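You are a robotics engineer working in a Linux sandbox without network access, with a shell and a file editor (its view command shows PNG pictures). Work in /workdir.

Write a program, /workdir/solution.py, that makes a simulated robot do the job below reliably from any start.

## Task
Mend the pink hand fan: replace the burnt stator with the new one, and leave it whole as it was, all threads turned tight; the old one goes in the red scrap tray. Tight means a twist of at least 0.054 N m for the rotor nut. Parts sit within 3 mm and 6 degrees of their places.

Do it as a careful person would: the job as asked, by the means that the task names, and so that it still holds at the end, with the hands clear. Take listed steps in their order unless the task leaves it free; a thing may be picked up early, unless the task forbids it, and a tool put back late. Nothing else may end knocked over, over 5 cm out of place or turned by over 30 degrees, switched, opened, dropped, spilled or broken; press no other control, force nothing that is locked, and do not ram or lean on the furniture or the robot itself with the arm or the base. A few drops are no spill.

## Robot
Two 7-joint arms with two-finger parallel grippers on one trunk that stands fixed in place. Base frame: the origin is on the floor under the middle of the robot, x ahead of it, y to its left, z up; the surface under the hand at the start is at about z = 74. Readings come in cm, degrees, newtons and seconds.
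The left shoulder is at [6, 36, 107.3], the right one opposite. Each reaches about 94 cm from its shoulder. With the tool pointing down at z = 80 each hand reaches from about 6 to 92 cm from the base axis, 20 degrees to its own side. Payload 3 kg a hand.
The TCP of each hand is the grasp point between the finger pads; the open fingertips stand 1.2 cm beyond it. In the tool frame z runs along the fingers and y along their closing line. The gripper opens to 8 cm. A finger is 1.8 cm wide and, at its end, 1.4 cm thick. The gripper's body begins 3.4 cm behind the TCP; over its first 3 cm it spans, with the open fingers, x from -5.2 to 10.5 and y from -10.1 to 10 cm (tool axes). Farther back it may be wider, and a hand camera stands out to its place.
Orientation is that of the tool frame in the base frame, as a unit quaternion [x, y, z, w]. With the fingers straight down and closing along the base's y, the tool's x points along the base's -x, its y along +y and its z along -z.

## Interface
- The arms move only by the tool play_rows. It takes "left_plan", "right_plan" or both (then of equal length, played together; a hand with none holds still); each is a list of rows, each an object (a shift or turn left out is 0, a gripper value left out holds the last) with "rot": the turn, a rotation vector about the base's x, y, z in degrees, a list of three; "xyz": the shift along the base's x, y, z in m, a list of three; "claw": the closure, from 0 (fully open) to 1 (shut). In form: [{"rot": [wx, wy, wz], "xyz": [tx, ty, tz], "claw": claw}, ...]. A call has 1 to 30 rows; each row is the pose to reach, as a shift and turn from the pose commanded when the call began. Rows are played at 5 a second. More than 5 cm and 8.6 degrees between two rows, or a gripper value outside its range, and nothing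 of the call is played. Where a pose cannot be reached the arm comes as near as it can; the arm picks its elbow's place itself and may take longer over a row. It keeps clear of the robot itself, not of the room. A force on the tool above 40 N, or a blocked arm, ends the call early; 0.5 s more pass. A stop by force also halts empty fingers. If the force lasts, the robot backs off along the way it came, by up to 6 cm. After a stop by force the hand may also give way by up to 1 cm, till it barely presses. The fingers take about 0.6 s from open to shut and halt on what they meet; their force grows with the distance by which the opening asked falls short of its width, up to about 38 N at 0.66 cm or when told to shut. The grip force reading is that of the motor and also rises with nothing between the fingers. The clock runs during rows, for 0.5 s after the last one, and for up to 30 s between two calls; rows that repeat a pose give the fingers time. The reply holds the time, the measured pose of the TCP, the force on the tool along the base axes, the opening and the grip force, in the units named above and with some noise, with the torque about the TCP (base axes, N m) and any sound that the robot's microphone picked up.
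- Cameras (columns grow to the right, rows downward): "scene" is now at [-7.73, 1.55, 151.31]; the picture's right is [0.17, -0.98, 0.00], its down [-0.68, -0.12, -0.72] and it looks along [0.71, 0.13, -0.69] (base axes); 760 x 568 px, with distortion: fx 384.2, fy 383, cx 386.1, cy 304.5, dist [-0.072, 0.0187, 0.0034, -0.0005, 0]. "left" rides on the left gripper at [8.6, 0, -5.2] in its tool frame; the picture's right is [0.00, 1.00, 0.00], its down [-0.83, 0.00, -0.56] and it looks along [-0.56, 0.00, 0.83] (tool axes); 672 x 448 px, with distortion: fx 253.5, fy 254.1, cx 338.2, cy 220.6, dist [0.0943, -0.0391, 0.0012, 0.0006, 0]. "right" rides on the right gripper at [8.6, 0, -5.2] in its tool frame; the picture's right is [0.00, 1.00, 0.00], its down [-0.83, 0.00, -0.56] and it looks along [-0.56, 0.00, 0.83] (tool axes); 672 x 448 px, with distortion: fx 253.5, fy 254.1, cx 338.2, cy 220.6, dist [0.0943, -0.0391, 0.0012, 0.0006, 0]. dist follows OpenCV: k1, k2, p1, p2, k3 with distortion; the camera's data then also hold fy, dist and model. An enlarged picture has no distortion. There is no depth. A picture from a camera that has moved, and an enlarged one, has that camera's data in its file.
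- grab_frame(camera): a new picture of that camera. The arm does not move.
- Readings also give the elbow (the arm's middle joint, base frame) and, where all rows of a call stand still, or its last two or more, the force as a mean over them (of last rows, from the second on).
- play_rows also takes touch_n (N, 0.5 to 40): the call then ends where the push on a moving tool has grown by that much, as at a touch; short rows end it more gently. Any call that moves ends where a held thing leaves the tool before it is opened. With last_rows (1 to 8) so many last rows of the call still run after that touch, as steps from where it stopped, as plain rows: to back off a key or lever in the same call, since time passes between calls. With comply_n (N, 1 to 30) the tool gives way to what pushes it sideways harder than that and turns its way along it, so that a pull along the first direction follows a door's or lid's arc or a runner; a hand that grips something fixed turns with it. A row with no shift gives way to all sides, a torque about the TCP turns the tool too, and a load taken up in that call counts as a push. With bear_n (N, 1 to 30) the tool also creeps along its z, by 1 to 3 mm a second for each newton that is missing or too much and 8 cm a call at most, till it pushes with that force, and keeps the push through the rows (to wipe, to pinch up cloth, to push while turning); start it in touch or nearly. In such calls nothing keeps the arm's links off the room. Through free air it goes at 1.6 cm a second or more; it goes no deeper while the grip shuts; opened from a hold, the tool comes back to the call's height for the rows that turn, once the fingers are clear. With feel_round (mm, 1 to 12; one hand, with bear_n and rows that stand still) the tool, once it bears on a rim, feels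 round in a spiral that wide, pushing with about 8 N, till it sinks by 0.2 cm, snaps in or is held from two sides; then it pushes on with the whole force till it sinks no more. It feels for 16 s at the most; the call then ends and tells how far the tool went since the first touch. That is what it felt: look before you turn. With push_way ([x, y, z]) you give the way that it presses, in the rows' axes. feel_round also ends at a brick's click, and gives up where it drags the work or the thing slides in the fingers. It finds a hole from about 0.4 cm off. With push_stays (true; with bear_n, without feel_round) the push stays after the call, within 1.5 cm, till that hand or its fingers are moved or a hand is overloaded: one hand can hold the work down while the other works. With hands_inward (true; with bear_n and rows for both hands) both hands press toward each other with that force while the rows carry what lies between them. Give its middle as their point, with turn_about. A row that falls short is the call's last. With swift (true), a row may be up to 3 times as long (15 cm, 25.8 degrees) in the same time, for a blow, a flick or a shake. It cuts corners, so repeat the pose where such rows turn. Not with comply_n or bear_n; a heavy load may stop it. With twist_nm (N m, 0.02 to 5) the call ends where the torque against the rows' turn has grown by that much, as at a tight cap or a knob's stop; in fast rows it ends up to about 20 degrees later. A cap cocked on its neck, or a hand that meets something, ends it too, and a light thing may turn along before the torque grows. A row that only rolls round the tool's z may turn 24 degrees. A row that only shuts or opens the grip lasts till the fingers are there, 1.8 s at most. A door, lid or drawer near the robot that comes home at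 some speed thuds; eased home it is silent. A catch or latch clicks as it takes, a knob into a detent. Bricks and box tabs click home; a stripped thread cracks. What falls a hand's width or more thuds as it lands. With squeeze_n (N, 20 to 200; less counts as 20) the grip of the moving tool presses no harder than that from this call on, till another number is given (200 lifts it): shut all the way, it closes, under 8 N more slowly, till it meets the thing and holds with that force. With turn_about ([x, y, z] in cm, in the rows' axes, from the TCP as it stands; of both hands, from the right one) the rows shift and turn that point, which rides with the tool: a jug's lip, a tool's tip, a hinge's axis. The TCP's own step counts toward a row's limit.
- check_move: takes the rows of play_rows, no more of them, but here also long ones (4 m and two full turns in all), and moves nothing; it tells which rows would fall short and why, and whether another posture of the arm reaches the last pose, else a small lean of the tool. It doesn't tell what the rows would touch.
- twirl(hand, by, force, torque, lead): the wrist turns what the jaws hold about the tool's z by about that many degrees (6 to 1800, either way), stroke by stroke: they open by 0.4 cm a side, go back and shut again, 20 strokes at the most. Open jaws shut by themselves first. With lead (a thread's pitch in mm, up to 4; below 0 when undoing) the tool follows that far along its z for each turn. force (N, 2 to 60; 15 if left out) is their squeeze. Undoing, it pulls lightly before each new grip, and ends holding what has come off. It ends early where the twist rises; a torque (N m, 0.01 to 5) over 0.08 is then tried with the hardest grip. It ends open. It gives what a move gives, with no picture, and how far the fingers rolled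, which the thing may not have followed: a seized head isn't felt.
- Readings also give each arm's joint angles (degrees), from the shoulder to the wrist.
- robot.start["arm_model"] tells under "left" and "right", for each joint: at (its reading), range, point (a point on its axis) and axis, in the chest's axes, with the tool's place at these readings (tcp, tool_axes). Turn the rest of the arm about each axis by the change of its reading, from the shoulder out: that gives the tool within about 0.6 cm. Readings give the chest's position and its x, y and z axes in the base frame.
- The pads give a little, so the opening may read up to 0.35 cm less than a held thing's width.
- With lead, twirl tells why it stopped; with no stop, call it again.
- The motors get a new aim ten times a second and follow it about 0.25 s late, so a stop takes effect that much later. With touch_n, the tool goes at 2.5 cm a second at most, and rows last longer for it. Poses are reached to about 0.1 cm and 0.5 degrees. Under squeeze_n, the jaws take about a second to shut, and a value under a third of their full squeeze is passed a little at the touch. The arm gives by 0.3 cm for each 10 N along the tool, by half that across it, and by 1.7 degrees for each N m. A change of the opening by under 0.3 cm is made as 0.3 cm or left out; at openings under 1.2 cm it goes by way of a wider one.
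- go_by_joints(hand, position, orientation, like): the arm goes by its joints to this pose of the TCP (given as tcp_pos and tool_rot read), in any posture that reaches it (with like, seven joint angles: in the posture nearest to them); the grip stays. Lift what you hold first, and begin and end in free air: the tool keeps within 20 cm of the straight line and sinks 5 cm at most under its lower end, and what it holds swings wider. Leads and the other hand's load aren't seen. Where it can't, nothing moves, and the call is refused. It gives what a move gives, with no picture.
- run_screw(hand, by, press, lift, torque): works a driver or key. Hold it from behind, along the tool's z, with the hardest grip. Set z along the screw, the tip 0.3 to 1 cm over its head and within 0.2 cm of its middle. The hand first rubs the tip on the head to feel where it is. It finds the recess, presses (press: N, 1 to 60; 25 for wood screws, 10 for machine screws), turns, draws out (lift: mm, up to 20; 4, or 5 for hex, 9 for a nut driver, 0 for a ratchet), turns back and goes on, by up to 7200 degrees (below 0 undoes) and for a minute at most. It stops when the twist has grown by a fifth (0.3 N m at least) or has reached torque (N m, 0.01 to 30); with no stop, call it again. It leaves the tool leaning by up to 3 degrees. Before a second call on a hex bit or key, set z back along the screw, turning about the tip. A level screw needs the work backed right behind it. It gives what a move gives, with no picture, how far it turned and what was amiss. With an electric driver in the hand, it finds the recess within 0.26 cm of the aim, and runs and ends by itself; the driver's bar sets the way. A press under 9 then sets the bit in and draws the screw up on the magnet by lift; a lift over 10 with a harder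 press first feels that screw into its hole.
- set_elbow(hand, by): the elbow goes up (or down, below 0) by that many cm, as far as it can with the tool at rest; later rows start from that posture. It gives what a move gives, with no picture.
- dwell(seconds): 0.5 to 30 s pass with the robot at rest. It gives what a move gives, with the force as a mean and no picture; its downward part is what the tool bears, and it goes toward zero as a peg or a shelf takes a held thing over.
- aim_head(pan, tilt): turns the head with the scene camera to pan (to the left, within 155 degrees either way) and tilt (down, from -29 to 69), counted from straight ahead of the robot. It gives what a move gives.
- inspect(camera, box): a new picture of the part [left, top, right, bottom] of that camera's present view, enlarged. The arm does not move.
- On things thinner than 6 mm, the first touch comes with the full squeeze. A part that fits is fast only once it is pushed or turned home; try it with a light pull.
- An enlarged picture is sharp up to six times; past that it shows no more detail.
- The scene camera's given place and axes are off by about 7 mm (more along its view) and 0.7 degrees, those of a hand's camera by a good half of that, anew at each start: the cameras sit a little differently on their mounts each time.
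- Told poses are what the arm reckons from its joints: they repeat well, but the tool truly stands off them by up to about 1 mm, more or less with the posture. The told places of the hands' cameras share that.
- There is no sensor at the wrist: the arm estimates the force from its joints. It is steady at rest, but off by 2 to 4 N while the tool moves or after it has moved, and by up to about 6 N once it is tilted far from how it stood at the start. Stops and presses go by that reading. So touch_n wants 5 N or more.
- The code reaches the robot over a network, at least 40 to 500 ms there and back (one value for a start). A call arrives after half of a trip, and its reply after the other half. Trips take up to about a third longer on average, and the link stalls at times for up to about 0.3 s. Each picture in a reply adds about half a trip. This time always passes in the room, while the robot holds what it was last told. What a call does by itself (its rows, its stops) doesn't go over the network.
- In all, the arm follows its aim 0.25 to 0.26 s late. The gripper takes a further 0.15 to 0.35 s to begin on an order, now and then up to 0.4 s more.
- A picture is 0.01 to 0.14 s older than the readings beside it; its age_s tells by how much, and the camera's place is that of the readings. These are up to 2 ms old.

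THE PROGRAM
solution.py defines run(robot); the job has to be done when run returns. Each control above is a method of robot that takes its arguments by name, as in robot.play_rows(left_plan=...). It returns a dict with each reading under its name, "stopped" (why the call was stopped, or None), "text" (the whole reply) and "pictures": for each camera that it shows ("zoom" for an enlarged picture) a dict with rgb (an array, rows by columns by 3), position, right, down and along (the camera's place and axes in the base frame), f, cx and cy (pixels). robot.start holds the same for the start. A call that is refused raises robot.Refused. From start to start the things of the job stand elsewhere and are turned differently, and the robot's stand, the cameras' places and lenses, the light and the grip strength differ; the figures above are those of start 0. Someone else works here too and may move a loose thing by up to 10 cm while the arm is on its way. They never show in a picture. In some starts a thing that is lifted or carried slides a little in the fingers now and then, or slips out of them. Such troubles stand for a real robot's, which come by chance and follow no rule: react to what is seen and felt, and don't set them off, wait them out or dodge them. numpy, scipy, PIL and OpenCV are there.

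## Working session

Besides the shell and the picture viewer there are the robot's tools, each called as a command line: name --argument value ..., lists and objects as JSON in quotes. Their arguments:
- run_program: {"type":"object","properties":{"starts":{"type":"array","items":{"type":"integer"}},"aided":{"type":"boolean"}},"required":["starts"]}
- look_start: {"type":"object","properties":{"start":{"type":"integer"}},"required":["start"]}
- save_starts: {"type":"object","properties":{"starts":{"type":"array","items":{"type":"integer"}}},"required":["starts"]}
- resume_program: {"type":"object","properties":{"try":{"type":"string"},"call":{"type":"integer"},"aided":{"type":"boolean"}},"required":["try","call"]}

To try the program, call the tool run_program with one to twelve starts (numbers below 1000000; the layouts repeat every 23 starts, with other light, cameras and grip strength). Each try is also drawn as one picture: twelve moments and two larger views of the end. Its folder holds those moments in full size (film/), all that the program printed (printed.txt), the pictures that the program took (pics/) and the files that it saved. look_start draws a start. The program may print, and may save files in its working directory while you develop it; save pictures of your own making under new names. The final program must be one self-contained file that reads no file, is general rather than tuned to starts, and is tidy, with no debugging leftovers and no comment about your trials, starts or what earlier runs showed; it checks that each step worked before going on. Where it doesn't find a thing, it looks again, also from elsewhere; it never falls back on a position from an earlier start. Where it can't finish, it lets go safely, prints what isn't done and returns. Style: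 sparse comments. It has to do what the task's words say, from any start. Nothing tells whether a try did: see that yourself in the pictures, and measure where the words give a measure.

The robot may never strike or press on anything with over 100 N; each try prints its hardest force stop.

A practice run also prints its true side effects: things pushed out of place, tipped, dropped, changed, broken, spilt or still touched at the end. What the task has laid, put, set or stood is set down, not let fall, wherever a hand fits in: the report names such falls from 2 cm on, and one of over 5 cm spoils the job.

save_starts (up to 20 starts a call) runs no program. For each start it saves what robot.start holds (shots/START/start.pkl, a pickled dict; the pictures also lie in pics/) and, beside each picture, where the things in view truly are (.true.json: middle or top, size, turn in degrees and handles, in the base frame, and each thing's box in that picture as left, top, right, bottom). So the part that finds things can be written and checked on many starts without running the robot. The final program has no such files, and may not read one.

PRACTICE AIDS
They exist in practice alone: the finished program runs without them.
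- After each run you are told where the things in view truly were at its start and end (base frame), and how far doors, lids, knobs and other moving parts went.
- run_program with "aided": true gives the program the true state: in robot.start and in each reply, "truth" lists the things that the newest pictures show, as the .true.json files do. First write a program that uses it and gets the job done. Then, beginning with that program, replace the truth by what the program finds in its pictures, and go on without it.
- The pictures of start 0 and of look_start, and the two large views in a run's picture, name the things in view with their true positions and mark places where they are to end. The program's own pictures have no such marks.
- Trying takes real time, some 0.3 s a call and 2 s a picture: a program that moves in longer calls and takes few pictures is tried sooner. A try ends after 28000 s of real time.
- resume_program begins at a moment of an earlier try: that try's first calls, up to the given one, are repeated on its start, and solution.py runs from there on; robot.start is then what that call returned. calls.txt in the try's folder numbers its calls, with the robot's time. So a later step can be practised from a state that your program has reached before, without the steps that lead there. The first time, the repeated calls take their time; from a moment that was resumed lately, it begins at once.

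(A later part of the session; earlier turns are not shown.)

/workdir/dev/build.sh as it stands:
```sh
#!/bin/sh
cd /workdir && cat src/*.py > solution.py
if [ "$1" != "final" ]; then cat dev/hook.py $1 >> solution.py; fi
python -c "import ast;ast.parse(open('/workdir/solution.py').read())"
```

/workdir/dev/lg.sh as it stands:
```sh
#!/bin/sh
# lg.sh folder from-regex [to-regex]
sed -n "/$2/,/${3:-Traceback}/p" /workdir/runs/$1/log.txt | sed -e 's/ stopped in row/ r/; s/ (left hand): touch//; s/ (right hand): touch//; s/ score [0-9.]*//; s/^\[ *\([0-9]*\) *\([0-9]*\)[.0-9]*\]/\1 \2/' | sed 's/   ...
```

run_program --starts '[2,110,8,19]' --aided true

```text
start 2: the program ran to its end; ended at 477 s after 214 calls; force stops 0; side effects: none; picture: runs/035_start2/film.png
truly, at the start (base frame, cm): new stator middle [89.5, 10.0, 74.6], turned -126.0 degrees; white rotor middle [79.2, 16.0, 77.8], turned -90.0 degrees; front guard middle [79.0, 16.0, 79.6], turned -90.0 degrees; rework scrap top [77.0, -9.0, 74.4], turned -90.0 degrees; spare part peg middle [73.0, 33.0, 74.6], turned -90.0 degrees; pink hand fan middle [74.9, 16.0, 77.2], turned -90.0 degrees; red scrap tray middle [77.0, -9.0, 75.5], turned -90.0 degrees
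truly, at the end (base frame, cm): new stator middle [89.5, 10.0, 74.6], turned -126.0 degrees; white rotor middle [75.1, 44.3, 75.0], turned -90.0 degrees; rotor nut middle [67.0, 4.0, 74.5], turned 72.0 degrees; front guard middle [61.0, 32.0, 75.0], turned -90.0 degrees; burnt stator middle [79.0, 15.9, 77.2], turned -90.0 degrees; rework scrap top [77.0, -9.0, 74.4], turned -90.0 degrees; spare part peg middle [73.0, 33.0, 74.6], turned -90.0 degrees
the rotor slipped out of the fingers; looking for it
the burnt stator slipped out of the fingers; looking for it
Stopped: the burnt stator is not to be found. Not done: scrap the burnt stator; fit the new stator; fit the rotor; screw on the nut; tighten the nut; snap on the guard.

start 110: the program ran to its end; ended at 418 s after 182 calls; force stops 0; side effects: none; picture: runs/035_start110/film.png
truly, at the start (base frame, cm): new stator middle [53.3, 16.6, 74.6], turned 30.0 degrees; white rotor middle [79.2, 11.0, 77.8], turned -90.0 degrees; front guard middle [79.0, 11.0, 79.6], turned -90.0 degrees; rework scrap top [77.0, -14.0, 74.4], turned -90.0 degrees; red scrap tray middle [77.0, -14.0, 75.5], turned -90.0 degrees; pink hand fan middle [74.8, 11.0, 77.2], turned -90.0 degrees; spare part peg middle [73.0, 28.0, 74.6], turned -90.0 degrees
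truly, at the end (base frame, cm): new stator middle [53.3, 16.6, 74.6], turned 30.0 degrees; white rotor middle [73.1, 3.8, 75.8], turned -94.0 degrees; rotor nut middle [69.3, 34.7, 74.5], turned 89.0 degrees; front guard middle [61.1, 26.9, 75.0], turned -90.0 degrees; burnt stator middle [79.1, 11.0, 77.2], turned -90.0 degrees; rework scrap top [77.0, -14.0, 74.4], turned -90.0 degrees
the rotor slipped out of the fingers; looking for it
Stopped: the left hand was held up: out of reach. Not done: take off the rotor; scrap the burnt stator; fit the new stator; fit the rotor; screw on the nut; tighten the nut; snap on the guard.
While standing back: the left hand was held up: out of reach.

start 8: the program ran to its end; ended at 474 s after 217 calls; force stops 0; side effects: none; picture: runs/035_start8/film.png
truly, at the start (base frame, cm): new stator middle [53.2, 16.2, 74.6], turned -8.0 degrees; white rotor middle [64.2, 6.0, 77.8], turned -90.0 degrees; front guard middle [64.0, 6.0, 79.6], turned -90.0 degrees; rework scrap top [62.0, -19.0, 74.4], turned -90.0 degrees; red scrap tray middle [62.0, -19.0, 75.5], turned -90.0 degrees; spare part peg middle [58.0, 23.0, 74.6], turned -90.0 degrees; pink hand fan middle [59.8, 6.0, 77.2], turned -90.0 degrees
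truly, at the end (base frame, cm): new stator middle [53.9, 17.3, 74.5], turned 15.0 degrees; white rotor middle [48.1, 24.1, 75.0], turned -89.0 degrees; rotor nut middle [65.9, 28.2, 74.5], turned 47.0 degrees; front guard middle [68.4, 18.2, 75.0], turned -90.0 degrees; burnt stator middle [61.9, -18.8, 74.9], turned -89.0 degrees; rework scrap top [62.0, -19.0, 74.4], turned -90.0 degrees; red scrap tray middle [62.0, -19.0, 75.5], turned -90.0 degrees
the guard slipped out of the fingers; looking for it
the rotor slipped out of the fingers; looking for it
the burnt stator slipped out of the fingers; looking for it
the new stator slipped out of the fingers; looking for it
Stopped: the left hand was held up: out of reach. Not done: fit the new stator; fit the rotor; screw on the nut; tighten the nut; snap on the guard.
While standing back: the left hand was held up: out of reach.

start 19: the program ran to its end; ended at 380 s after 169 calls; force stops 0; side effects: none; picture: runs/035_start19/film.png
truly, at the start (base frame, cm): new stator middle [60.3, 21.0, 74.6], turned -3.0 degrees; white rotor middle [74.2, 6.0, 77.8], turned -90.0 degrees; front guard middle [74.0, 6.0, 79.6], turned -90.0 degrees; rework scrap top [72.0, -19.0, 74.4], turned -90.0 degrees; red scrap tray middle [72.0, -19.0, 75.5], turned -90.0 degrees; pink hand fan middle [69.8, 6.0, 77.2], turned -90.0 degrees; spare part peg middle [68.0, 23.0, 74.6], turned -90.0 degrees
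truly, at the end (base frame, cm): new stator middle [60.3, 21.0, 74.6], turned -3.0 degrees; white rotor middle [74.1, 5.9, 77.8], turned -90.0 degrees; rotor nut middle [67.0, 18.7, 74.5], turned -10.0 degrees; front guard middle [75.5, 24.9, 75.0], turned -90.0 degrees; rework scrap top [72.0, -19.0, 74.4], turned -90.0 degrees
the guard slipped out of the fingers; looking for it
the nut slipped out of the fingers; looking for it
Stopped: the left hand was held up: out of reach. Not done: take off the nut; take off the rotor; scrap the burnt stator; fit the new stator; fit the rotor; screw on the nut; tighten the nut; snap on the guard.
While standing back: the left hand was held up: out of reach.
```

```bash
cd /workdir; for f in 2 110 8 19; do echo == $f; dev/lg.sh 035_start$f DROP END | grep -A14 DROP | grep -v "find_axis\|^--" | cut -c1-190| head -70; done
```

```text
== 2
117 254 DROP rotor hand [75.03 44.03 77.97] true [75.1 44.3 76. ] yaw -90.0 tilt 0
117 254 raised Mishap the rotor slipped out of the fingers
117 254 recover rotor [75.03 44.03 77.97]
118 256 seek rotor [75.03 44.03 77.97]
121 260 identify rotor [74.58 44.03 75.95] 1.50
123 262 = sight <[74.89 44.38 75.96] share 0.89> rotor true [75.1 44.3 76. ] yaw -90.0 tilt 0
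123 262 = identify True 
123 262 lay_aside rotor
123 262 scrap burnt stator
123 262 = plan_scrap (-1.06, [77.02 -9.12 75.43], -15.15, 16) 
123 262 lift_off burnt stator
130 275 = plan_scrap (-1.06, [77.02 -9.12 75.43], -15.15, 16) 
133 280 DROP burnt stator hand [78.47 10.17 81.42] true [79. 15.9 77.75] yaw -90.0 tilt 0
133 280 raised Mishap the burnt stator slipped out of the fingers
133 280 recover burnt stator [78.47 10.17 81.42]
137 286 = scrapped False 
137 286 seek burnt stator [78.47 10.17 81.42]
138 288 identify burnt stator [78.47 10.17 78.03] 5 3 0
140 290 = sight <[76.24 14.15 77.98] share 0.28> burnt stator true [79. 15.9 77.75] yaw -90.0 tilt 0
140 290 = identify False 
140 290 identify burnt stator [78.47 10.17 78.03] 5 3 -160
142 299 = sight <[80.7 13.39 77.34] share 0.28> burnt stator true [79. 15.9 77.75] yaw -90.0 tilt 0
142 299 = identify False 
142 299 identify burnt stator [78.47 10.17 78.03] 5 3 -80
144 306 = sight <[77.6 13.04 77.41] share 0.24> burnt stator true [79. 15.9 77.75] yaw -90.0 tilt 0
144 306 = identify False 
146 313 identify burnt stator [ 82.22 -17.73 75.03] 1.50
== 110
143 318 DROP rotor hand [67.04 1.63 79.74] true [73.1 3.8 76.8] yaw -94.0 tilt 14
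143 318 raised Mishap the rotor slipped out of the fingers
143 318 recover rotor [67.04 1.63 79.74]
144 320 seek rotor [67.04 1.63 79.74]
145 321 identify rotor [67.04 1.63 78.95] 5 3 0
147 324 = sight <[73.25 3.59 76.08] share 0.29> rotor true [73.1 3.8 76.8] yaw -94.0 tilt 14
147 324 = identify False 
147 324 identify rotor [67.04 1.63 78.95] 5 3 -160
149 335 = sight <[71.96 4.46 78.81] share 0.29> rotor true [73.1 3.8 76.8] yaw -94.0 tilt 14
149 335 = identify False 
149 335 identify rotor [67.04 1.63 78.95] 5 3 -80
151 344 = sight <[72.44 4.99 80.96] share 0.32> rotor true [73.1 3.8 76.8] yaw -94.0 tilt 14
152 344 = sight <[72.59 4.53 80.03] share 0.20> rotor true [73.1 3.8 76.8] yaw -94.0 tilt 14
152 344 = identify False 
154 353 identify rotor [ 75.59 -10.07 75.95] 1.50
== 8
56 124 DROP guard hand [69.91 22.04 79.58] true [68.4 18.2 76. ] yaw -90.0 tilt 0
56 124 raised Mishap the guard slipped out of the fingers
56 124 recover guard [69.91 22.04 79.58]
57 126 seek guard [69.91 22.04 79.58]
60 130 identify guard [68.76 18.59 75.9 ] 1.50
62 132 = sight <[68.32 18.16 75.89] share 0.89> guard true [68.4 18.2 76. ] yaw -90.0 tilt 0
62 132 = identify True 
62 132 lay_aside guard
62 132 lay_aside nut
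62 132 lift_off nut
103 229 = nut_holds False 
104 231 park left
106 238 ! r 13 [65.9, 28.11, 75.42] [0.1, -0.6, 3.3]
108 241 lay_aside rotor
118 261 DROP rotor hand [47.84 24.17 78.02] true [48.1 24.1 76. ] yaw -89.0 tilt 0
118 261 raised Mishap the rotor slipped out of the fingers
118 261 recover rotor [47.84 24.17 78.02]
119 263 seek rotor [47.84 24.17 78.02]
122 267 identify rotor [47.84 24.17 75.95] 1.50
124 270 = sight <[47.89 24.11 75.96] share 0.93> rotor true [48.1 24.1 76. ] yaw -89.0 tilt 0
124 270 = identify True 
124 270 lay_aside rotor
124 270 scrap burnt stator
124 270 = plan_scrap (0.00, [ 61.82 -19.03 75.43], -0.09, 0) 
124 270 lift_off burnt stator
131 283 = plan_scrap (0.00, [ 61.82 -19.03 75.43], -0.09, 0) 
134 288 DROP burnt stator hand [63.48 2.27 82.19] true [64. 6.2 77.75] yaw -89.0 tilt 0
134 288 raised Mishap the burnt stator slipped out of the fingers
134 288 recover burnt stator [63.48 2.27 82.19]
138 294 = scrapped False 
138 294 seek burnt stator [63.48 2.27 82.19]
139 295 identify burnt stator [63.48 2.27 78.03] 5 3 0
141 298 = sight <[63.88 6.19 77.69] share 0.49> burnt stator true [64. 6.2 77.75] yaw -89.0 tilt 0
142 298 = sight <[63.88 6.19 77.72] share 0.51> burnt stator true [64. 6.2 77.75] yaw -89.0 tilt 0
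142 298 = identify True 
142 298 scrap burnt stator
142 298 = plan_scrap (0.00, [ 61.82 -18.83 75.43], -0.09, 0) 
142 298 fetch left burnt stator
142 298 pick left burnt stator -0.09 0
145 310 = sight <[63.87 6.17 77.72] share 0.52> burnt stator true [64. 6.2 77.75] yaw -89.0 tilt 0
149 319 = plan_scrap (0.00, [ 61.82 -18.83 75.43], -0.09, 0) 
172 366 DROP new stator hand [62.32 7.63 82.23] true [53.9 17.3 75.05] yaw 15.0 tilt 180
172 366 raised Mishap the new stator slipped out of the fingers
172 366 recover new stator [62.32 7.63 82.23]
173 367 seek new stator [62.32 7.63 82.23]
174 369 identify new stator [62.32 7.63 78.03] 5 3 0
176 372 = sight <[63.64 6.31 77.19] share 0.26> new stator true [53.9 17.3 75.05] yaw 15.0 tilt 180
176 372 = identify False 
176 372 identify new stator [62.32 7.63 78.03] 5 3 -160
178 381 = sight <[60.39 6.2 81.99] share 0.26> new stator true [53.9 17.3 75.05] yaw 15.0 tilt 180
178 381 = identify False 
178 381 identify new stator [62.32 7.63 78.03] 5 3 -80
180 387 = sight <[63.97 6.78 77.65] share 0.40> new stator true [53.9 17.3 75.05] yaw 15.0 tilt 180
181 387 = sight <[63.98 6.75 77.62] share 0.38> new stator true [53.9 17.3 75.05] yaw 15.0 tilt 180
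181 387 = identify False 
183 395 identify new stator [94.27 29.98 75.03] 1.50
== 19
56 124 DROP guard hand [75.97 30.21 79.56] true [75.5 24.9 76. ] yaw -90.0 tilt 0
56 124 raised Mishap the guard slipped out of the fingers
56 124 recover guard [75.97 30.21 79.56]
57 126 seek guard [75.97 30.21 79.56]
60 129 identify guard [75.39 25.04 75.9 ] 1.50
62 132 = sight <[75.57 24.94 75.9 ] share 0.91> guard true [75.5 24.9 76. ] yaw -90.0 tilt 0
62 132 = identify True 
62 132 lay_aside guard
62 132 lay_aside nut
62 132 lift_off nut
103 225 = nut_holds False 
104 227 park left
107 232 DROP nut hand [64.03 12.06 80.61] true [67. 18.7 75. ] yaw -10.0 tilt 180
107 232 raised Mishap the nut slipped out of the fingers
107 232 recover nut [64.03 12.06 80.61]
108 234 seek nut [64.03 12.06 80.61]
109 235 identify nut [64.03 12.06 78. ] 5 3 0
111 239 = sight <[62.77 17.93 81.88] share 0.38> nut true [67. 18.7 75. ] yaw -10.0 tilt 180
112 239 = sight <[62.53 17.89 82.33] share 0.29> nut true [67. 18.7 75. ] yaw -10.0 tilt 180
112 239 = identify False 
112 239 identify nut [64.03 12.06 78. ] 5 3 -160
114 249 = sight <[68.8 16.71 80.16] share 0.36> nut true [67. 18.7 75. ] yaw -10.0 tilt 180
115 249 = sight <[68.42 17.12 79.18] share 0.28> nut true [67. 18.7 75. ] yaw -10.0 tilt 180
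115 249 = identify False 
115 249 identify nut [64.03 12.06 78. ] 5 3 -80
117 256 = sight <[63.14 8.07 74.42] share 0.26> nut true [67. 18.7 75. ] yaw -10.0 tilt 180
117 256 = identify False 
```

```bash
cd /workdir; for f in 110 8 19; do echo == $f; dev/lg.sh 035_start$f survey END | tail -9 | cut -c1-190; done; grep -B6 -A3 "left the tool" runs/028_start105/log.txt runs/028_start108/log.txt | cut -d- -f2- | cut -c1-200
```

```text
== 110
176 401 = identify False 
178 407 identify rotor [ 30.59 -10.07 75.95] 1.50
180 413 = sight <[29.76 -8.87 75.95] share 0.12> rotor true [73.1 3.8 76.8] yaw -94.0 tilt 14
180 413 = identify False 
180 413 identify rotor [ 31.49 -29.42 75.95] 1.50
181 417 raised Trouble the left hand was held up: out of reach
181 417 stand_back
182 418 FINAL front gua [-18. 16. 75.] 0 t0 | rotor nut [-9.8 23.8 74.5] 179 t0 | white rot [-6. -7.1 75.8] -4 t14 | burnt sta [ 0. 0.1 77.2] 0 t0 | new stato [-25.8 5.7 74.6] 120 t0
182 418 END
== 8
211 457 = identify False 
211 457 identify new stator [ 62.92 -13.22 75.03] 1.50
213 460 = sight <[ 63.1 -14.27 75.03] share 0.05> new stator true [53.9 17.3 75.05] yaw 15.0 tilt 180
213 460 = identify False 
215 467 identify new stator [ 17.32 -35.42 75.03] 1.50
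216 472 raised Trouble the left hand was held up: out of reach
216 472 stand_back
217 474 FINAL front gua [ 4.4 12. 75. ] -1 t0 | rotor nut [ 1.9 22. 74.5] 136 t0 | white rot [-15.9 17.9 75. ] 0 t0 | burnt sta [ -2.1 -25. 74.9] 0 t0 | new stato [-10.1 11.1 74.5] 104 t180
217 474 END
== 19
159 350 = identify False 
163 363 identify nut [ 27.28 -18.31 75. ] 1.50
165 367 = sight <[ 26.67 -16.82 75. ] share 0.22> nut true [67. 18.7 75. ] yaw -10.0 tilt 180
165 367 = identify False 
167 373 identify nut [ 26.91 -32.94 75. ] 1.50
168 378 raised Trouble the left hand was held up: out of reach
168 378 stand_back
169 379 FINAL front gua [ 1.5 19. 75. ] 0 t0 | rotor nut [-7. 12.8 74.5] 80 t180 | white rot [ 0.1 0. 77.8] 0 t0 | new stato [-13.7 15.1 74.6] 87 t0
169 379 END
[ 150  292.1]  fit rotor 80.50
[ 150  292.1]   bring rotor 0.13
[ 150  292.1]    fetch rotor
[ 150  292.1]     pick left rotor 0.13 0
[ 155  298.4]      = sight <[63.86 42.07 75.92] share 0.81 score 0.43> rotor true [64.1 42.  76. ] yaw -90.0 tilt 0
[ 159  305.7]     = pick True 
0.1, -0.9]
[ 160  307.3]    raised Slipped the rotor slipped out of the fingers
[ 160  307.3]   raised Slipped the rotor slipped out of the fingers
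[ 160  307.3]  raised Slipped the rotor slipped out of the fingers
-
[ 134  264.6]       inspect_lump new stator [73.06 25.93 75.03]
[ 136  266.3]        = sight <[72.85 25.98 75.03] share 0.83 score 0.63> new stator true [72.9  26.   75.15] yaw -12.0 tilt 0
[ 136  266.3]       = inspect_lump True 
[ 136  266.3]     = pick False 
[ 136  266.3]     pick left new stator -0.03 0
[ 140  270.4]      = sight <[72.9  26.02 75.05] share 0.66 score 0.68> new stator true [72.9  26.   75.15] yaw -12.0 tilt 0
1.6, 0.6, -0.3]
[ 144  276.9]      raised Slipped the new stator slipped out of the fingers
[ 144  276.9]     raised Slipped the new stator slipped out of the fingers
[ 144  276.9]    raised Slipped the new stator slipped out of the fingers
```

View /workdir/runs/035_start8/film.png

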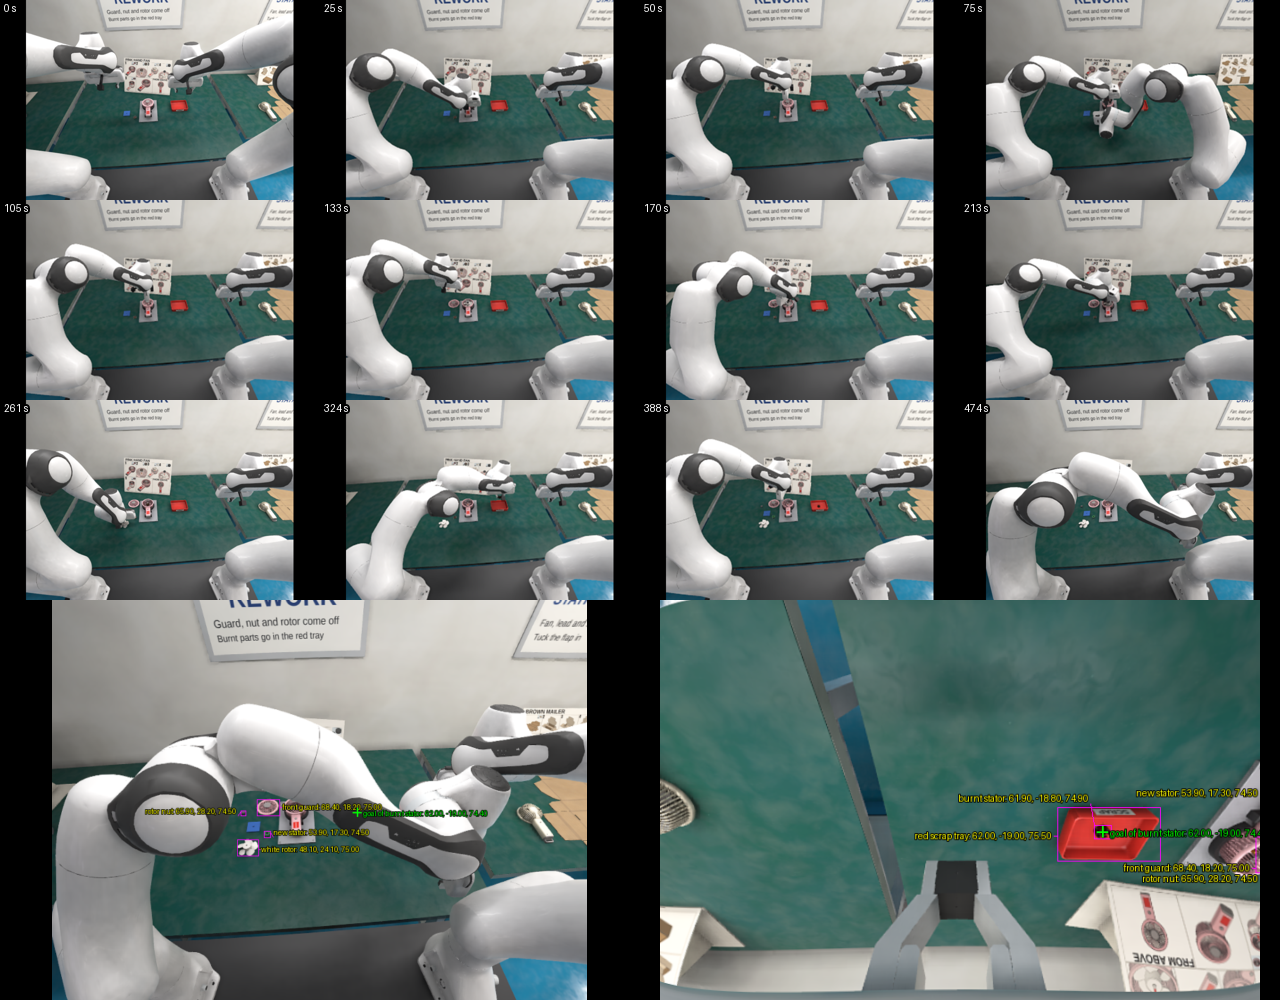

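```bash
cd /workdir; grep -h "left the tool" runs/028_start105/log.txt runs/028_start108/log.txt | cut -c1-400; grep -h -A12 "left the tool" runs/028_start105/log.txt | grep "true" | head -3;  grep -h -A12 "left the tool" runs/028_start108/log.txt | grep "true" | head -3; dev/build.sh
```

```text
[ 160  307.3]      ! stopped in row 5 (left hand): the held thing left the tool  [63.87, 42.1, 85.7] [0.2, -0.1, -0.9]
[ 144  276.9]        ! stopped in row 2 (left hand): the held thing left the tool  [72.91, 26.02, 76.91] [-1.6, 0.6, -0.3]
```

run_program --starts '[115,116,117,118,119,120,121,122,123,124,125,126]' --aided true

```text
start 115: the program ran to its end; ended at 639 s after 312 calls; force stops 0; side effects: none; picture: runs/036_start115/film.png
truly, at the start (base frame, cm): new stator middle [55.9, 39.3, 74.6], turned -10.0 degrees; white rotor middle [74.2, 16.0, 77.8], turned -90.0 degrees; front guard middle [74.0, 16.0, 79.6], turned -90.0 degrees; rework scrap top [72.0, -9.0, 74.4], turned -90.0 degrees; red scrap tray middle [72.0, -9.0, 75.5], turned -90.0 degrees; spare part peg middle [68.0, 33.0, 74.6], turned -90.0 degrees; pink hand fan middle [69.9, 16.0, 77.2], turned -90.0 degrees
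truly, at the end (base frame, cm): white rotor middle [73.9, 15.9, 77.8], turned -90.0 degrees; front guard middle [73.8, 16.0, 79.6], turned -90.0 degrees; burnt stator middle [71.5, -8.9, 74.9], turned -89.0 degrees; rework scrap top [72.0, -9.0, 74.4], turned -90.0 degrees; spare part peg middle [68.0, 33.0, 74.6], turned -90.0 degrees; pink hand fan middle [69.6, 16.0, 77.2], turned -90.0 degrees
The fan is mended.

start 116: the program ran to its end; ended at 605 s after 306 calls; force stops 0; side effects: none; picture: runs/036_start116/film.png
truly, at the start (base frame, cm): new stator middle [51.5, 24.4, 74.6], turned -130.0 degrees; white rotor middle [69.2, 6.0, 77.8], turned -90.0 degrees; front guard middle [69.0, 6.0, 79.6], turned -90.0 degrees; rework scrap top [67.0, -19.0, 74.4], turned -90.0 degrees; red scrap tray middle [67.0, -19.0, 75.5], turned -90.0 degrees; spare part peg middle [63.0, 23.0, 74.6], turned -90.0 degrees; pink hand fan middle [64.8, 6.0, 77.2], turned -90.0 degrees
truly, at the end (base frame, cm): white rotor middle [69.2, 5.8, 77.8], turned -91.0 degrees; front guard middle [69.0, 5.8, 79.6], turned -85.0 degrees; burnt stator middle [66.6, -19.2, 74.9], turned -105.0 degrees; rework scrap top [67.0, -19.0, 74.4], turned -90.0 degrees; spare part peg middle [63.0, 23.0, 74.6], turned -90.0 degrees; red scrap tray middle [67.0, -19.0, 75.5], turned -90.0 degrees
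The fan is mended.

start 117: the program ran to its end; ended at 632 s after 326 calls; force stops 0; side effects: none; picture: runs/036_start117/film.png
truly, at the start (base frame, cm): new stator middle [89.5, 10.0, 74.6], turned -126.0 degrees; white rotor middle [79.2, 16.0, 77.8], turned -90.0 degrees; front guard middle [79.0, 16.0, 79.6], turned -90.0 degrees; rework scrap top [77.0, -9.0, 74.4], turned -90.0 degrees; red scrap tray middle [77.0, -9.0, 75.5], turned -90.0 degrees; spare part peg middle [73.0, 33.0, 74.6], turned -90.0 degrees; pink hand fan middle [74.9, 16.0, 77.2], turned -90.0 degrees
truly, at the end (base frame, cm): new stator middle [79.1, 16.2, 77.2], turned -150.0 degrees; white rotor middle [79.2, 16.1, 77.8], turned -89.0 degrees; rotor nut middle [79.1, 16.1, 79.4], turned 124.0 degrees; front guard middle [79.1, 16.1, 79.6], turned -90.0 degrees; burnt stator middle [76.2, -8.9, 74.9], turned -76.0 degrees; rework scrap top [77.0, -9.0, 74.4], turned -90.0 degrees; spare part peg middle [73.0, 33.0, 74.6], turned -90.0 degrees
The fan is mended.

start 118: the program ran to its end; ended at 672 s after 341 calls; force stops 0; side effects: none; picture: runs/036_start118/film.png
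truly, at the start (base frame, cm): new stator middle [81.6, 7.2, 74.6], turned -165.0 degrees; white rotor middle [79.2, -4.0, 77.8], turned -90.0 degrees; front guard middle [79.0, -4.0, 79.6], turned -90.0 degrees; rework scrap top [77.0, -29.0, 74.4], turned -90.0 degrees; spare part peg middle [73.0, 13.0, 74.6], turned -90.0 degrees
truly, at the end (base frame, cm): new stator middle [79.0, -3.9, 77.2], turned -149.0 degrees; white rotor middle [79.2, -4.0, 77.8], turned -89.0 degrees; front guard middle [79.0, -4.0, 79.6], turned -90.0 degrees; burnt stator middle [77.1, -28.9, 74.9], turned -90.0 degrees; rework scrap top [77.0, -29.0, 74.4], turned -90.0 degrees; pink hand fan middle [74.9, -4.0, 77.2], turned -90.0 degrees; leaflet middle [104.3, -3.1, 87.3], turned -100.0 degrees; spare part peg middle [73.0, 13.0, 74.6], turned -90.0 degrees; red scrap tray middle [77.0, -29.0, 75.5], turned -90.0 degrees
The fan is mended.
While standing back: the right hand was held up: out of reach.

start 119: the program ran to its end; ended at 599 s after 314 calls; force stops 0; side effects: none; picture: runs/036_start119/film.png
truly, at the start (base frame, cm): new stator middle [71.0, -6.4, 74.6], turned 40.0 degrees; white rotor middle [69.2, 6.0, 77.8], turned -90.0 degrees; front guard middle [69.0, 6.0, 79.6], turned -90.0 degrees; rework scrap top [67.0, -19.0, 74.4], turned -90.0 degrees; red scrap tray middle [67.0, -19.0, 75.5], turned -90.0 degrees; spare part peg middle [63.0, 23.0, 74.6], turned -90.0 degrees; pink hand fan middle [64.8, 6.0, 77.2], turned -90.0 degrees
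truly, at the end (base frame, cm): new stator middle [69.0, 6.0, 77.2], turned 90.0 degrees; white rotor middle [69.2, 6.0, 77.8], turned -90.0 degrees; front guard middle [69.0, 6.1, 79.6], turned -90.0 degrees; burnt stator middle [66.2, -19.2, 74.9], turned -103.0 degrees; rework scrap top [67.0, -19.0, 74.4], turned -90.0 degrees; spare part peg middle [63.0, 23.0, 74.6], turned -90.0 degrees; red scrap tray middle [67.0, -19.0, 75.5], turned -90.0 degrees
The fan is mended.

start 120: the program ran to its end; ended at 846 s after 372 calls; force stops 0; side effects: none; picture: runs/036_start120/film.png
truly, at the start (base frame, cm): new stator middle [46.8, 23.4, 74.6], turned 37.0 degrees; white rotor middle [69.2, 6.0, 77.8], turned -90.0 degrees; front guard middle [69.0, 6.0, 79.6], turned -90.0 degrees; rework scrap top [67.0, -19.0, 74.4], turned -90.0 degrees; red scrap tray middle [67.0, -19.0, 75.5], turned -90.0 degrees; spare part peg middle [63.0, 23.0, 74.6], turned -90.0 degrees; pink hand fan middle [64.8, 6.0, 77.2], turned -90.0 degrees
truly, at the end (base frame, cm): new stator middle [68.9, 6.2, 77.2], turned 31.0 degrees; white rotor middle [69.0, 6.1, 77.8], turned -90.0 degrees; rotor nut middle [68.9, 6.1, 79.4], turned 150.0 degrees; front guard middle [68.9, 6.1, 79.6], turned -90.0 degrees; burnt stator middle [64.8, -17.9, 74.9], turned -89.0 degrees; rework scrap top [67.0, -19.0, 74.4], turned -90.0 degrees; spare part peg middle [63.0, 23.0, 74.6], turned -90.0 degrees; red scrap tray middle [67.0, -19.0, 75.5], turned -90.0 degrees
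The fan is mended.

start 121: the program ran to its end; ended at 632 s after 321 calls; force stops 0; side effects: none; picture: runs/036_start121/film.png
truly, at the start (base frame, cm): new stator middle [70.2, -1.9, 74.6], turned 76.0 degrees; white rotor middle [74.2, 11.0, 77.8], turned -90.0 degrees; front guard middle [74.0, 11.0, 79.6], turned -90.0 degrees; rework scrap top [72.0, -14.0, 74.4], turned -90.0 degrees; red scrap tray middle [72.0, -14.0, 75.5], turned -90.0 degrees; spare part peg middle [68.0, 28.0, 74.6], turned -90.0 degrees; pink hand fan middle [69.8, 11.0, 77.2], turned -90.0 degrees
truly, at the end (base frame, cm): white rotor middle [74.2, 11.0, 77.8], turned -90.0 degrees; rotor nut middle [74.0, 11.0, 79.4], turned 139.0 degrees; front guard middle [74.0, 11.0, 79.6], turned -85.0 degrees; burnt stator middle [71.5, -13.1, 74.9], turned -105.0 degrees; rework scrap top [72.0, -14.0, 74.4], turned -90.0 degrees; spare part peg middle [68.0, 28.0, 74.6], turned -90.0 degrees
The fan is mended.

start 122: the program ran to its end; ended at 640 s after 325 calls; force stops 0; side effects: none; picture: runs/036_start122/film.png
truly, at the start (base frame, cm): new stator middle [80.9, 23.0, 74.6], turned -135.0 degrees; white rotor middle [79.2, 11.0, 77.8], turned -90.0 degrees; front guard middle [79.0, 11.0, 79.6], turned -90.0 degrees; rework scrap top [77.0, -14.0, 74.4], turned -90.0 degrees; red scrap tray middle [77.0, -14.0, 75.5], turned -90.0 degrees; pink hand fan middle [74.8, 11.0, 77.2], turned -90.0 degrees; spare part peg middle [73.0, 28.0, 74.6], turned -90.0 degrees
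truly, at the end (base frame, cm): white rotor middle [79.1, 10.8, 77.8], turned -91.0 degrees; front guard middle [79.0, 10.8, 79.6], turned -91.0 degrees; burnt stator middle [76.6, -13.0, 74.9], turned -136.0 degrees; rework scrap top [77.0, -14.0, 74.4], turned -90.0 degrees; spare part peg middle [73.0, 28.0, 74.6], turned -90.0 degrees
The fan is mended.

start 123: the program ran to its end; ended at 623 s after 312 calls; force stops 0; side effects: none; picture: runs/036_start123/film.png
truly, at the start (base frame, cm): new stator middle [53.2, 16.2, 74.6], turned -8.0 degrees; white rotor middle [64.2, 6.0, 77.8], turned -90.0 degrees; front guard middle [64.0, 6.0, 79.6], turned -90.0 degrees; rework scrap top [62.0, -19.0, 74.4], turned -90.0 degrees; red scrap tray middle [62.0, -19.0, 75.5], turned -90.0 degrees; spare part peg middle [58.0, 23.0, 74.6], turned -90.0 degrees; pink hand fan middle [59.8, 6.0, 77.2], turned -90.0 degrees
truly, at the end (base frame, cm): white rotor middle [63.9, 6.0, 77.8], turned -90.0 degrees; front guard middle [63.8, 6.0, 79.6], turned -89.0 degrees; burnt stator middle [61.9, -19.2, 74.9], turned -90.0 degrees; rework scrap top [62.0, -19.0, 74.4], turned -90.0 degrees; spare part peg middle [58.0, 23.0, 74.6], turned -90.0 degrees; red scrap tray middle [62.0, -19.0, 75.5], turned -90.0 degrees
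The fan is mended.

start 124: the program ran to its end; ended at 690 s after 348 calls; force stops 0; side effects: none; picture: runs/036_start124/film.png
truly, at the start (base frame, cm): new stator middle [78.4, 33.8, 74.6], turned -160.0 degrees; white rotor middle [74.2, 16.0, 77.8], turned -90.0 degrees; front guard middle [74.0, 16.0, 79.6], turned -90.0 degrees; rework scrap top [72.0, -9.0, 74.4], turned -90.0 degrees; red scrap tray middle [72.0, -9.0, 75.5], turned -90.0 degrees; pink hand fan middle [69.9, 16.0, 77.2], turned -90.0 degrees; spare part peg middle [68.0, 33.0, 74.6], turned -90.0 degrees
truly, at the end (base frame, cm): white rotor middle [74.3, 15.9, 77.8], turned -91.0 degrees; front guard middle [74.1, 15.9, 79.6], turned -90.0 degrees; burnt stator middle [71.3, -9.1, 74.9], turned -90.0 degrees; rework scrap top [72.0, -9.0, 74.4], turned -90.0 degrees; spare part peg middle [68.0, 33.0, 74.6], turned -90.0 degrees
The fan is mended.

start 125: the program ran to its end; ended at 669 s after 324 calls; force stops 0; side effects: none; picture: runs/036_start125/film.png
truly, at the start (base frame, cm): new stator middle [83.9, 28.3, 74.6], turned -64.0 degrees; white rotor middle [79.2, 16.0, 77.8], turned -90.0 degrees; front guard middle [79.0, 16.0, 79.6], turned -90.0 degrees; rework scrap top [77.0, -9.0, 74.4], turned -90.0 degrees; red scrap tray middle [77.0, -9.0, 75.5], turned -90.0 degrees; pink hand fan middle [74.9, 16.0, 77.2], turned -90.0 degrees; spare part peg middle [73.0, 33.0, 74.6], turned -90.0 degrees
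truly, at the end (base frame, cm): white rotor middle [79.0, 15.8, 77.8], turned -91.0 degrees; rotor nut middle [78.9, 15.9, 79.4], turned 90.0 degrees; front guard middle [78.9, 15.9, 79.6], turned -90.0 degrees; burnt stator middle [76.2, -9.0, 74.9], turned 23.0 degrees; rework scrap top [76.9, -9.0, 74.4], turned -90.0 degrees; spare part peg middle [73.0, 33.0, 74.6], turned -90.0 degrees
the burnt stator slipped out of the fingers; looking for it
The fan is mended.

start 126: the program ran to its end; ended at 671 s after 312 calls; force stops 0; side effects: none; picture: runs/036_start126/film.png
truly, at the start (base frame, cm): new stator middle [70.6, 25.5, 74.6], turned -59.0 degrees; white rotor middle [69.2, 1.0, 77.8], turned -90.0 degrees; front guard middle [69.0, 1.0, 79.6], turned -90.0 degrees; rework scrap top [67.0, -24.0, 74.4], turned -90.0 degrees; spare part peg middle [63.0, 18.0, 74.6], turned -90.0 degrees; pink hand fan middle [64.8, 1.0, 77.2], turned -90.0 degrees; red scrap tray middle [67.0, -24.0, 75.5], turned -90.0 degrees
truly, at the end (base frame, cm): white rotor middle [68.9, 1.0, 77.8], turned -90.0 degrees; front guard middle [68.7, 1.0, 79.6], turned -90.0 degrees; burnt stator middle [66.5, -22.7, 74.9], turned -120.0 degrees; rework scrap top [67.0, -24.0, 74.4], turned -90.0 degrees; red scrap tray middle [67.0, -24.0, 75.5], turned -90.0 degrees; spare part peg middle [63.0, 18.0, 74.6], turned -90.0 degrees
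The fan is mended.
```

```bash
cd /workdir; cat > dev/sum.sh <<'E'
#!/bin/sh
# sum.sh prefix : odd events of a batch
for f in /workdir/runs/$1_start*; do echo "== $(basename $f)"; dev/lg.sh $(basename $f) . END | awk '/= survey/{s=1} s' | grep -E "raised|seek |left the tool|FINAL|felt|feel|= pick False|= seated False|= identify|DROP|Traceback|heard: (thud|crack)|stopped" | cut -c1-${2:-200}; done
E
chmod +x dev/sum.sh; dev/sum.sh 036; dev/lg.sh 036_start125 "scrap burnt" "fit new"; dev/lg.sh 036_start120 "fit new" "fit rotor"
```

```text
== 036_start115
312 638 FINAL front gua [ 0. 0. 79.6] 0 t0 | rotor nut [ 0.2 0. 79.4] 228 t0 | white rot [ 0.2 -0.1 77.8] 0 t0 | burnt sta [ -2.2 -24.9 74.9] 1 t0 | new stato [ 0. 0. 77.2] 60 t0
== 036_start116
306 605 FINAL front gua [ 0.1 -0. 79.6] 6 t0 | rotor nut [ 0.1 -0. 79.4] 177 t0 | white rot [ 0.3 -0. 77.8] 0 t0 | burnt sta [ -2.3 -25. 74.9] -14 t0 | new stato [ 0.1 -0. 77.2] -59 t0
== 036_start117
326 632 FINAL front gua [ 0.1 -0.1 79.6] -1 t0 | rotor nut [ 0.1 -0.1 79.4] 213 t0 | white rot [ 0.2 -0.1 77.8] 0 t0 | burnt sta [ -2.8 -25.1 74.9] 13 t0 | new stato [ 0.1 0. 77.2] -61 t0
== 036_start118
341 672 FINAL front gua [-0.1 0. 79.6] 0 t0 | rotor nut [-0.1 0. 79.4] -4 t0 | white rot [ 0.1 0. 77.8] 1 t0 | burnt sta [ -2. -24.9 74.9] 0 t0 | new stato [-0.1 0.1 77.2] -59 t0
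== 036_start119
314 598 FINAL front gua [-0.1 0.1 79.6] 0 t0 | rotor nut [ 0. 0.1 79.4] 172 t0 | white rot [ 0.1 0. 77.8] 0 t0 | burnt sta [ -2.9 -25.2 74.9] -13 t0 | new stato [-0.1 0. 77.2] 180 t0
== 036_start120
213 506 seek rotor [68.81 32.07 75.95]
218 516 = identify False 
220 521 = identify True 
220 521 = pick False 
372 845 FINAL front gua [ 0. 0. 79.6] 0 t0 | rotor nut [ 0. 0. 79.4] 240 t0 | white rot [ 0.1 0. 77.8] 0 t0 | burnt sta [ -4.1 -24. 74.9] 1 t0 | new stato [ 0. 0.1 77.2] 121 t0
== 036_start121
178 362 seek nut [75.95 26.91 75. ]
183 370 = identify True 
183 370 = pick False 
321 632 FINAL front gua [-0.1 0. 79.6] 5 t0 | rotor nut [-0.1 0. 79.4] 229 t0 | white rot [ 0.1 0. 77.8] 0 t0 | burnt sta [ -2.6 -24.1 74.9] -15 t0 | new stato [-0.1 0. 77.2] 119 t0
== 036_start122
325 640 FINAL front gua [ 0.1 -0. 79.6] 0 t0 | rotor nut [ 0.2 0.2 79.4] 237 t0 | white rot [ 0.2 -0. 77.8] 0 t0 | burnt sta [ -2.3 -23.8 74.9] -45 t0 | new stato [ 0.1 -0. 77.2] -58 t0
== 036_start123
312 622 FINAL front gua [ 0. 0. 79.6] 1 t0 | rotor nut [ 0. 0. 79.4] 235 t0 | white rot [ 0.1 0. 77.8] 0 t0 | burnt sta [ -1.9 -25.2 74.9] 0 t0 | new stato [ 0. 0.1 77.2] 181 t0
== 036_start124
348 689 FINAL front gua [-0. -0. 79.6] 1 t0 | rotor nut [-0. -0. 79.4] 228 t0 | white rot [ 0.2 -0. 77.8] 0 t0 | burnt sta [ -2.8 -25. 74.9] 1 t0 | new stato [-0. -0. 77.2] -61 t0
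== 036_start125
122 276 ! r 9 (left hand): the held thing left the tool [77.49, 3.67, 78.91] [-0.4, -0.6, 1.7]
122 276 raised Mishap the burnt stator slipped out of the fingers
126 282 seek burnt stator [77.49 3.67 78.91]
131 289 = identify True 
324 668 FINAL front gua [ 0.1 0.1 79.6] 1 t0 | rotor nut [ 0.1 0.1 79.4] 181 t0 | white rot [ 0.2 -0. 77.8] 0 t0 | burnt sta [ -2.6 -24.8 74.9] 114 t0 | new stato [ 0.1 -0. 77.2] 0 t0
== 036_start126
312 670 FINAL front gua [-0. 0. 79.6] 0 t0 | rotor nut [ 0. 0. 79.4] 186 t0 | white rot [ 0.2 0. 77.8] 0 t0 | burnt sta [ -2.2 -23.7 74.9] -30 t0 | new stato [-0. -0.1 77.2] 60 t0
114 259 scrap burnt stator
114 259 = plan_scrap (-1.06, [76.47 -9.07 75.43], -0.07, 16) 
114 259 lift_off burnt stator
117 264 = find_axis [78.88 15.89 78.99] true [74.8 15.9 79.6] yaw -90.0 tilt 0
121 272 = plan_scrap (-1.06, [76.47 -9.07 75.43], -0.07, 16) 
122 276 ! r 9 (left hand): the held thing left the tool [77.49, 3.67, 78.91] [-0.4, -0.6, 1.7]
122 276 raised Mishap the burnt stator slipped out of the fingers
122 276 recover burnt stator [77.49 3.67 78.91]
126 282 = scrapped False 
126 282 seek burnt stator [77.49 3.67 78.91]
129 286 identify burnt stator [78.39 6.97 75.03] 1.50
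131 289 = sight <[78.51 7.24 75.04] share 0.75> burnt stator true [78.6 7.3 75.15] yaw -64.0 tilt 0
131 289 = identify True 
131 289 scrap burnt stator
131 289 = plan_scrap (-1.06, [76.37 -9.07 75.43], -0.07, 16) 
131 289 fetch left burnt stator
131 289 pick left burnt stator -90.07 0
134 299 = sight <[78.5 7.22 75.05] share 0.68> burnt stator true [78.6 7.3 75.15] yaw -64.0 tilt 0
138 308 = plan_scrap (-1.06, [76.37 -9.07 75.43], -0.07, 16) 
142 320 ! r 15 [76.17, -9.1, 75.88] [0.8, 0.8, 1.9]
147 327 = scrapped True 
147 327 fit new stator
186 451 fit new stator
186 451 bring new stator 60
189 457 = find_axis [68.8 6.1 78.95] true [64.7 6. 79.6] yaw -89.0 tilt 0
189 457 fetch left new stator
189 457 pick left new stator -0.19 0
192 464 = sight <[46.71 23.4 75.03] share 0.75> new stator true [46.8 23.4 75.15] yaw 37.0 tilt 0
197 474 = sight <[46.74 23.44 76.99] share 0.71> new stator true [46.8 23.4 77.05] yaw 37.0 tilt 0
197 474 = in_hand 76.99 held [0.04 0.05 0.44]
199 481 slide_on new stator 77.71
201 489 ! r 16 [68.85, 6.02, 78.09] [1.0, 0.1, -0.3]
202 489 = sight <[68.84 6.04 77.68] share 0.65> new stator true [68.9 6. 77.75] yaw 31.0 tilt 0
202 489 = in_hand 77.68 held [0.02 0.05 0.45]
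202 489 = slide_on tcp [68.86 5.99 78.12] f [ 1. 0.1 -0.3]
207 496 = sight <[68.82 6.04 77.68] share 0.66> new stator true [68.9 6. 77.75] yaw 31.0 tilt 0
207 496 = seated True 
207 496 fit rotor
```

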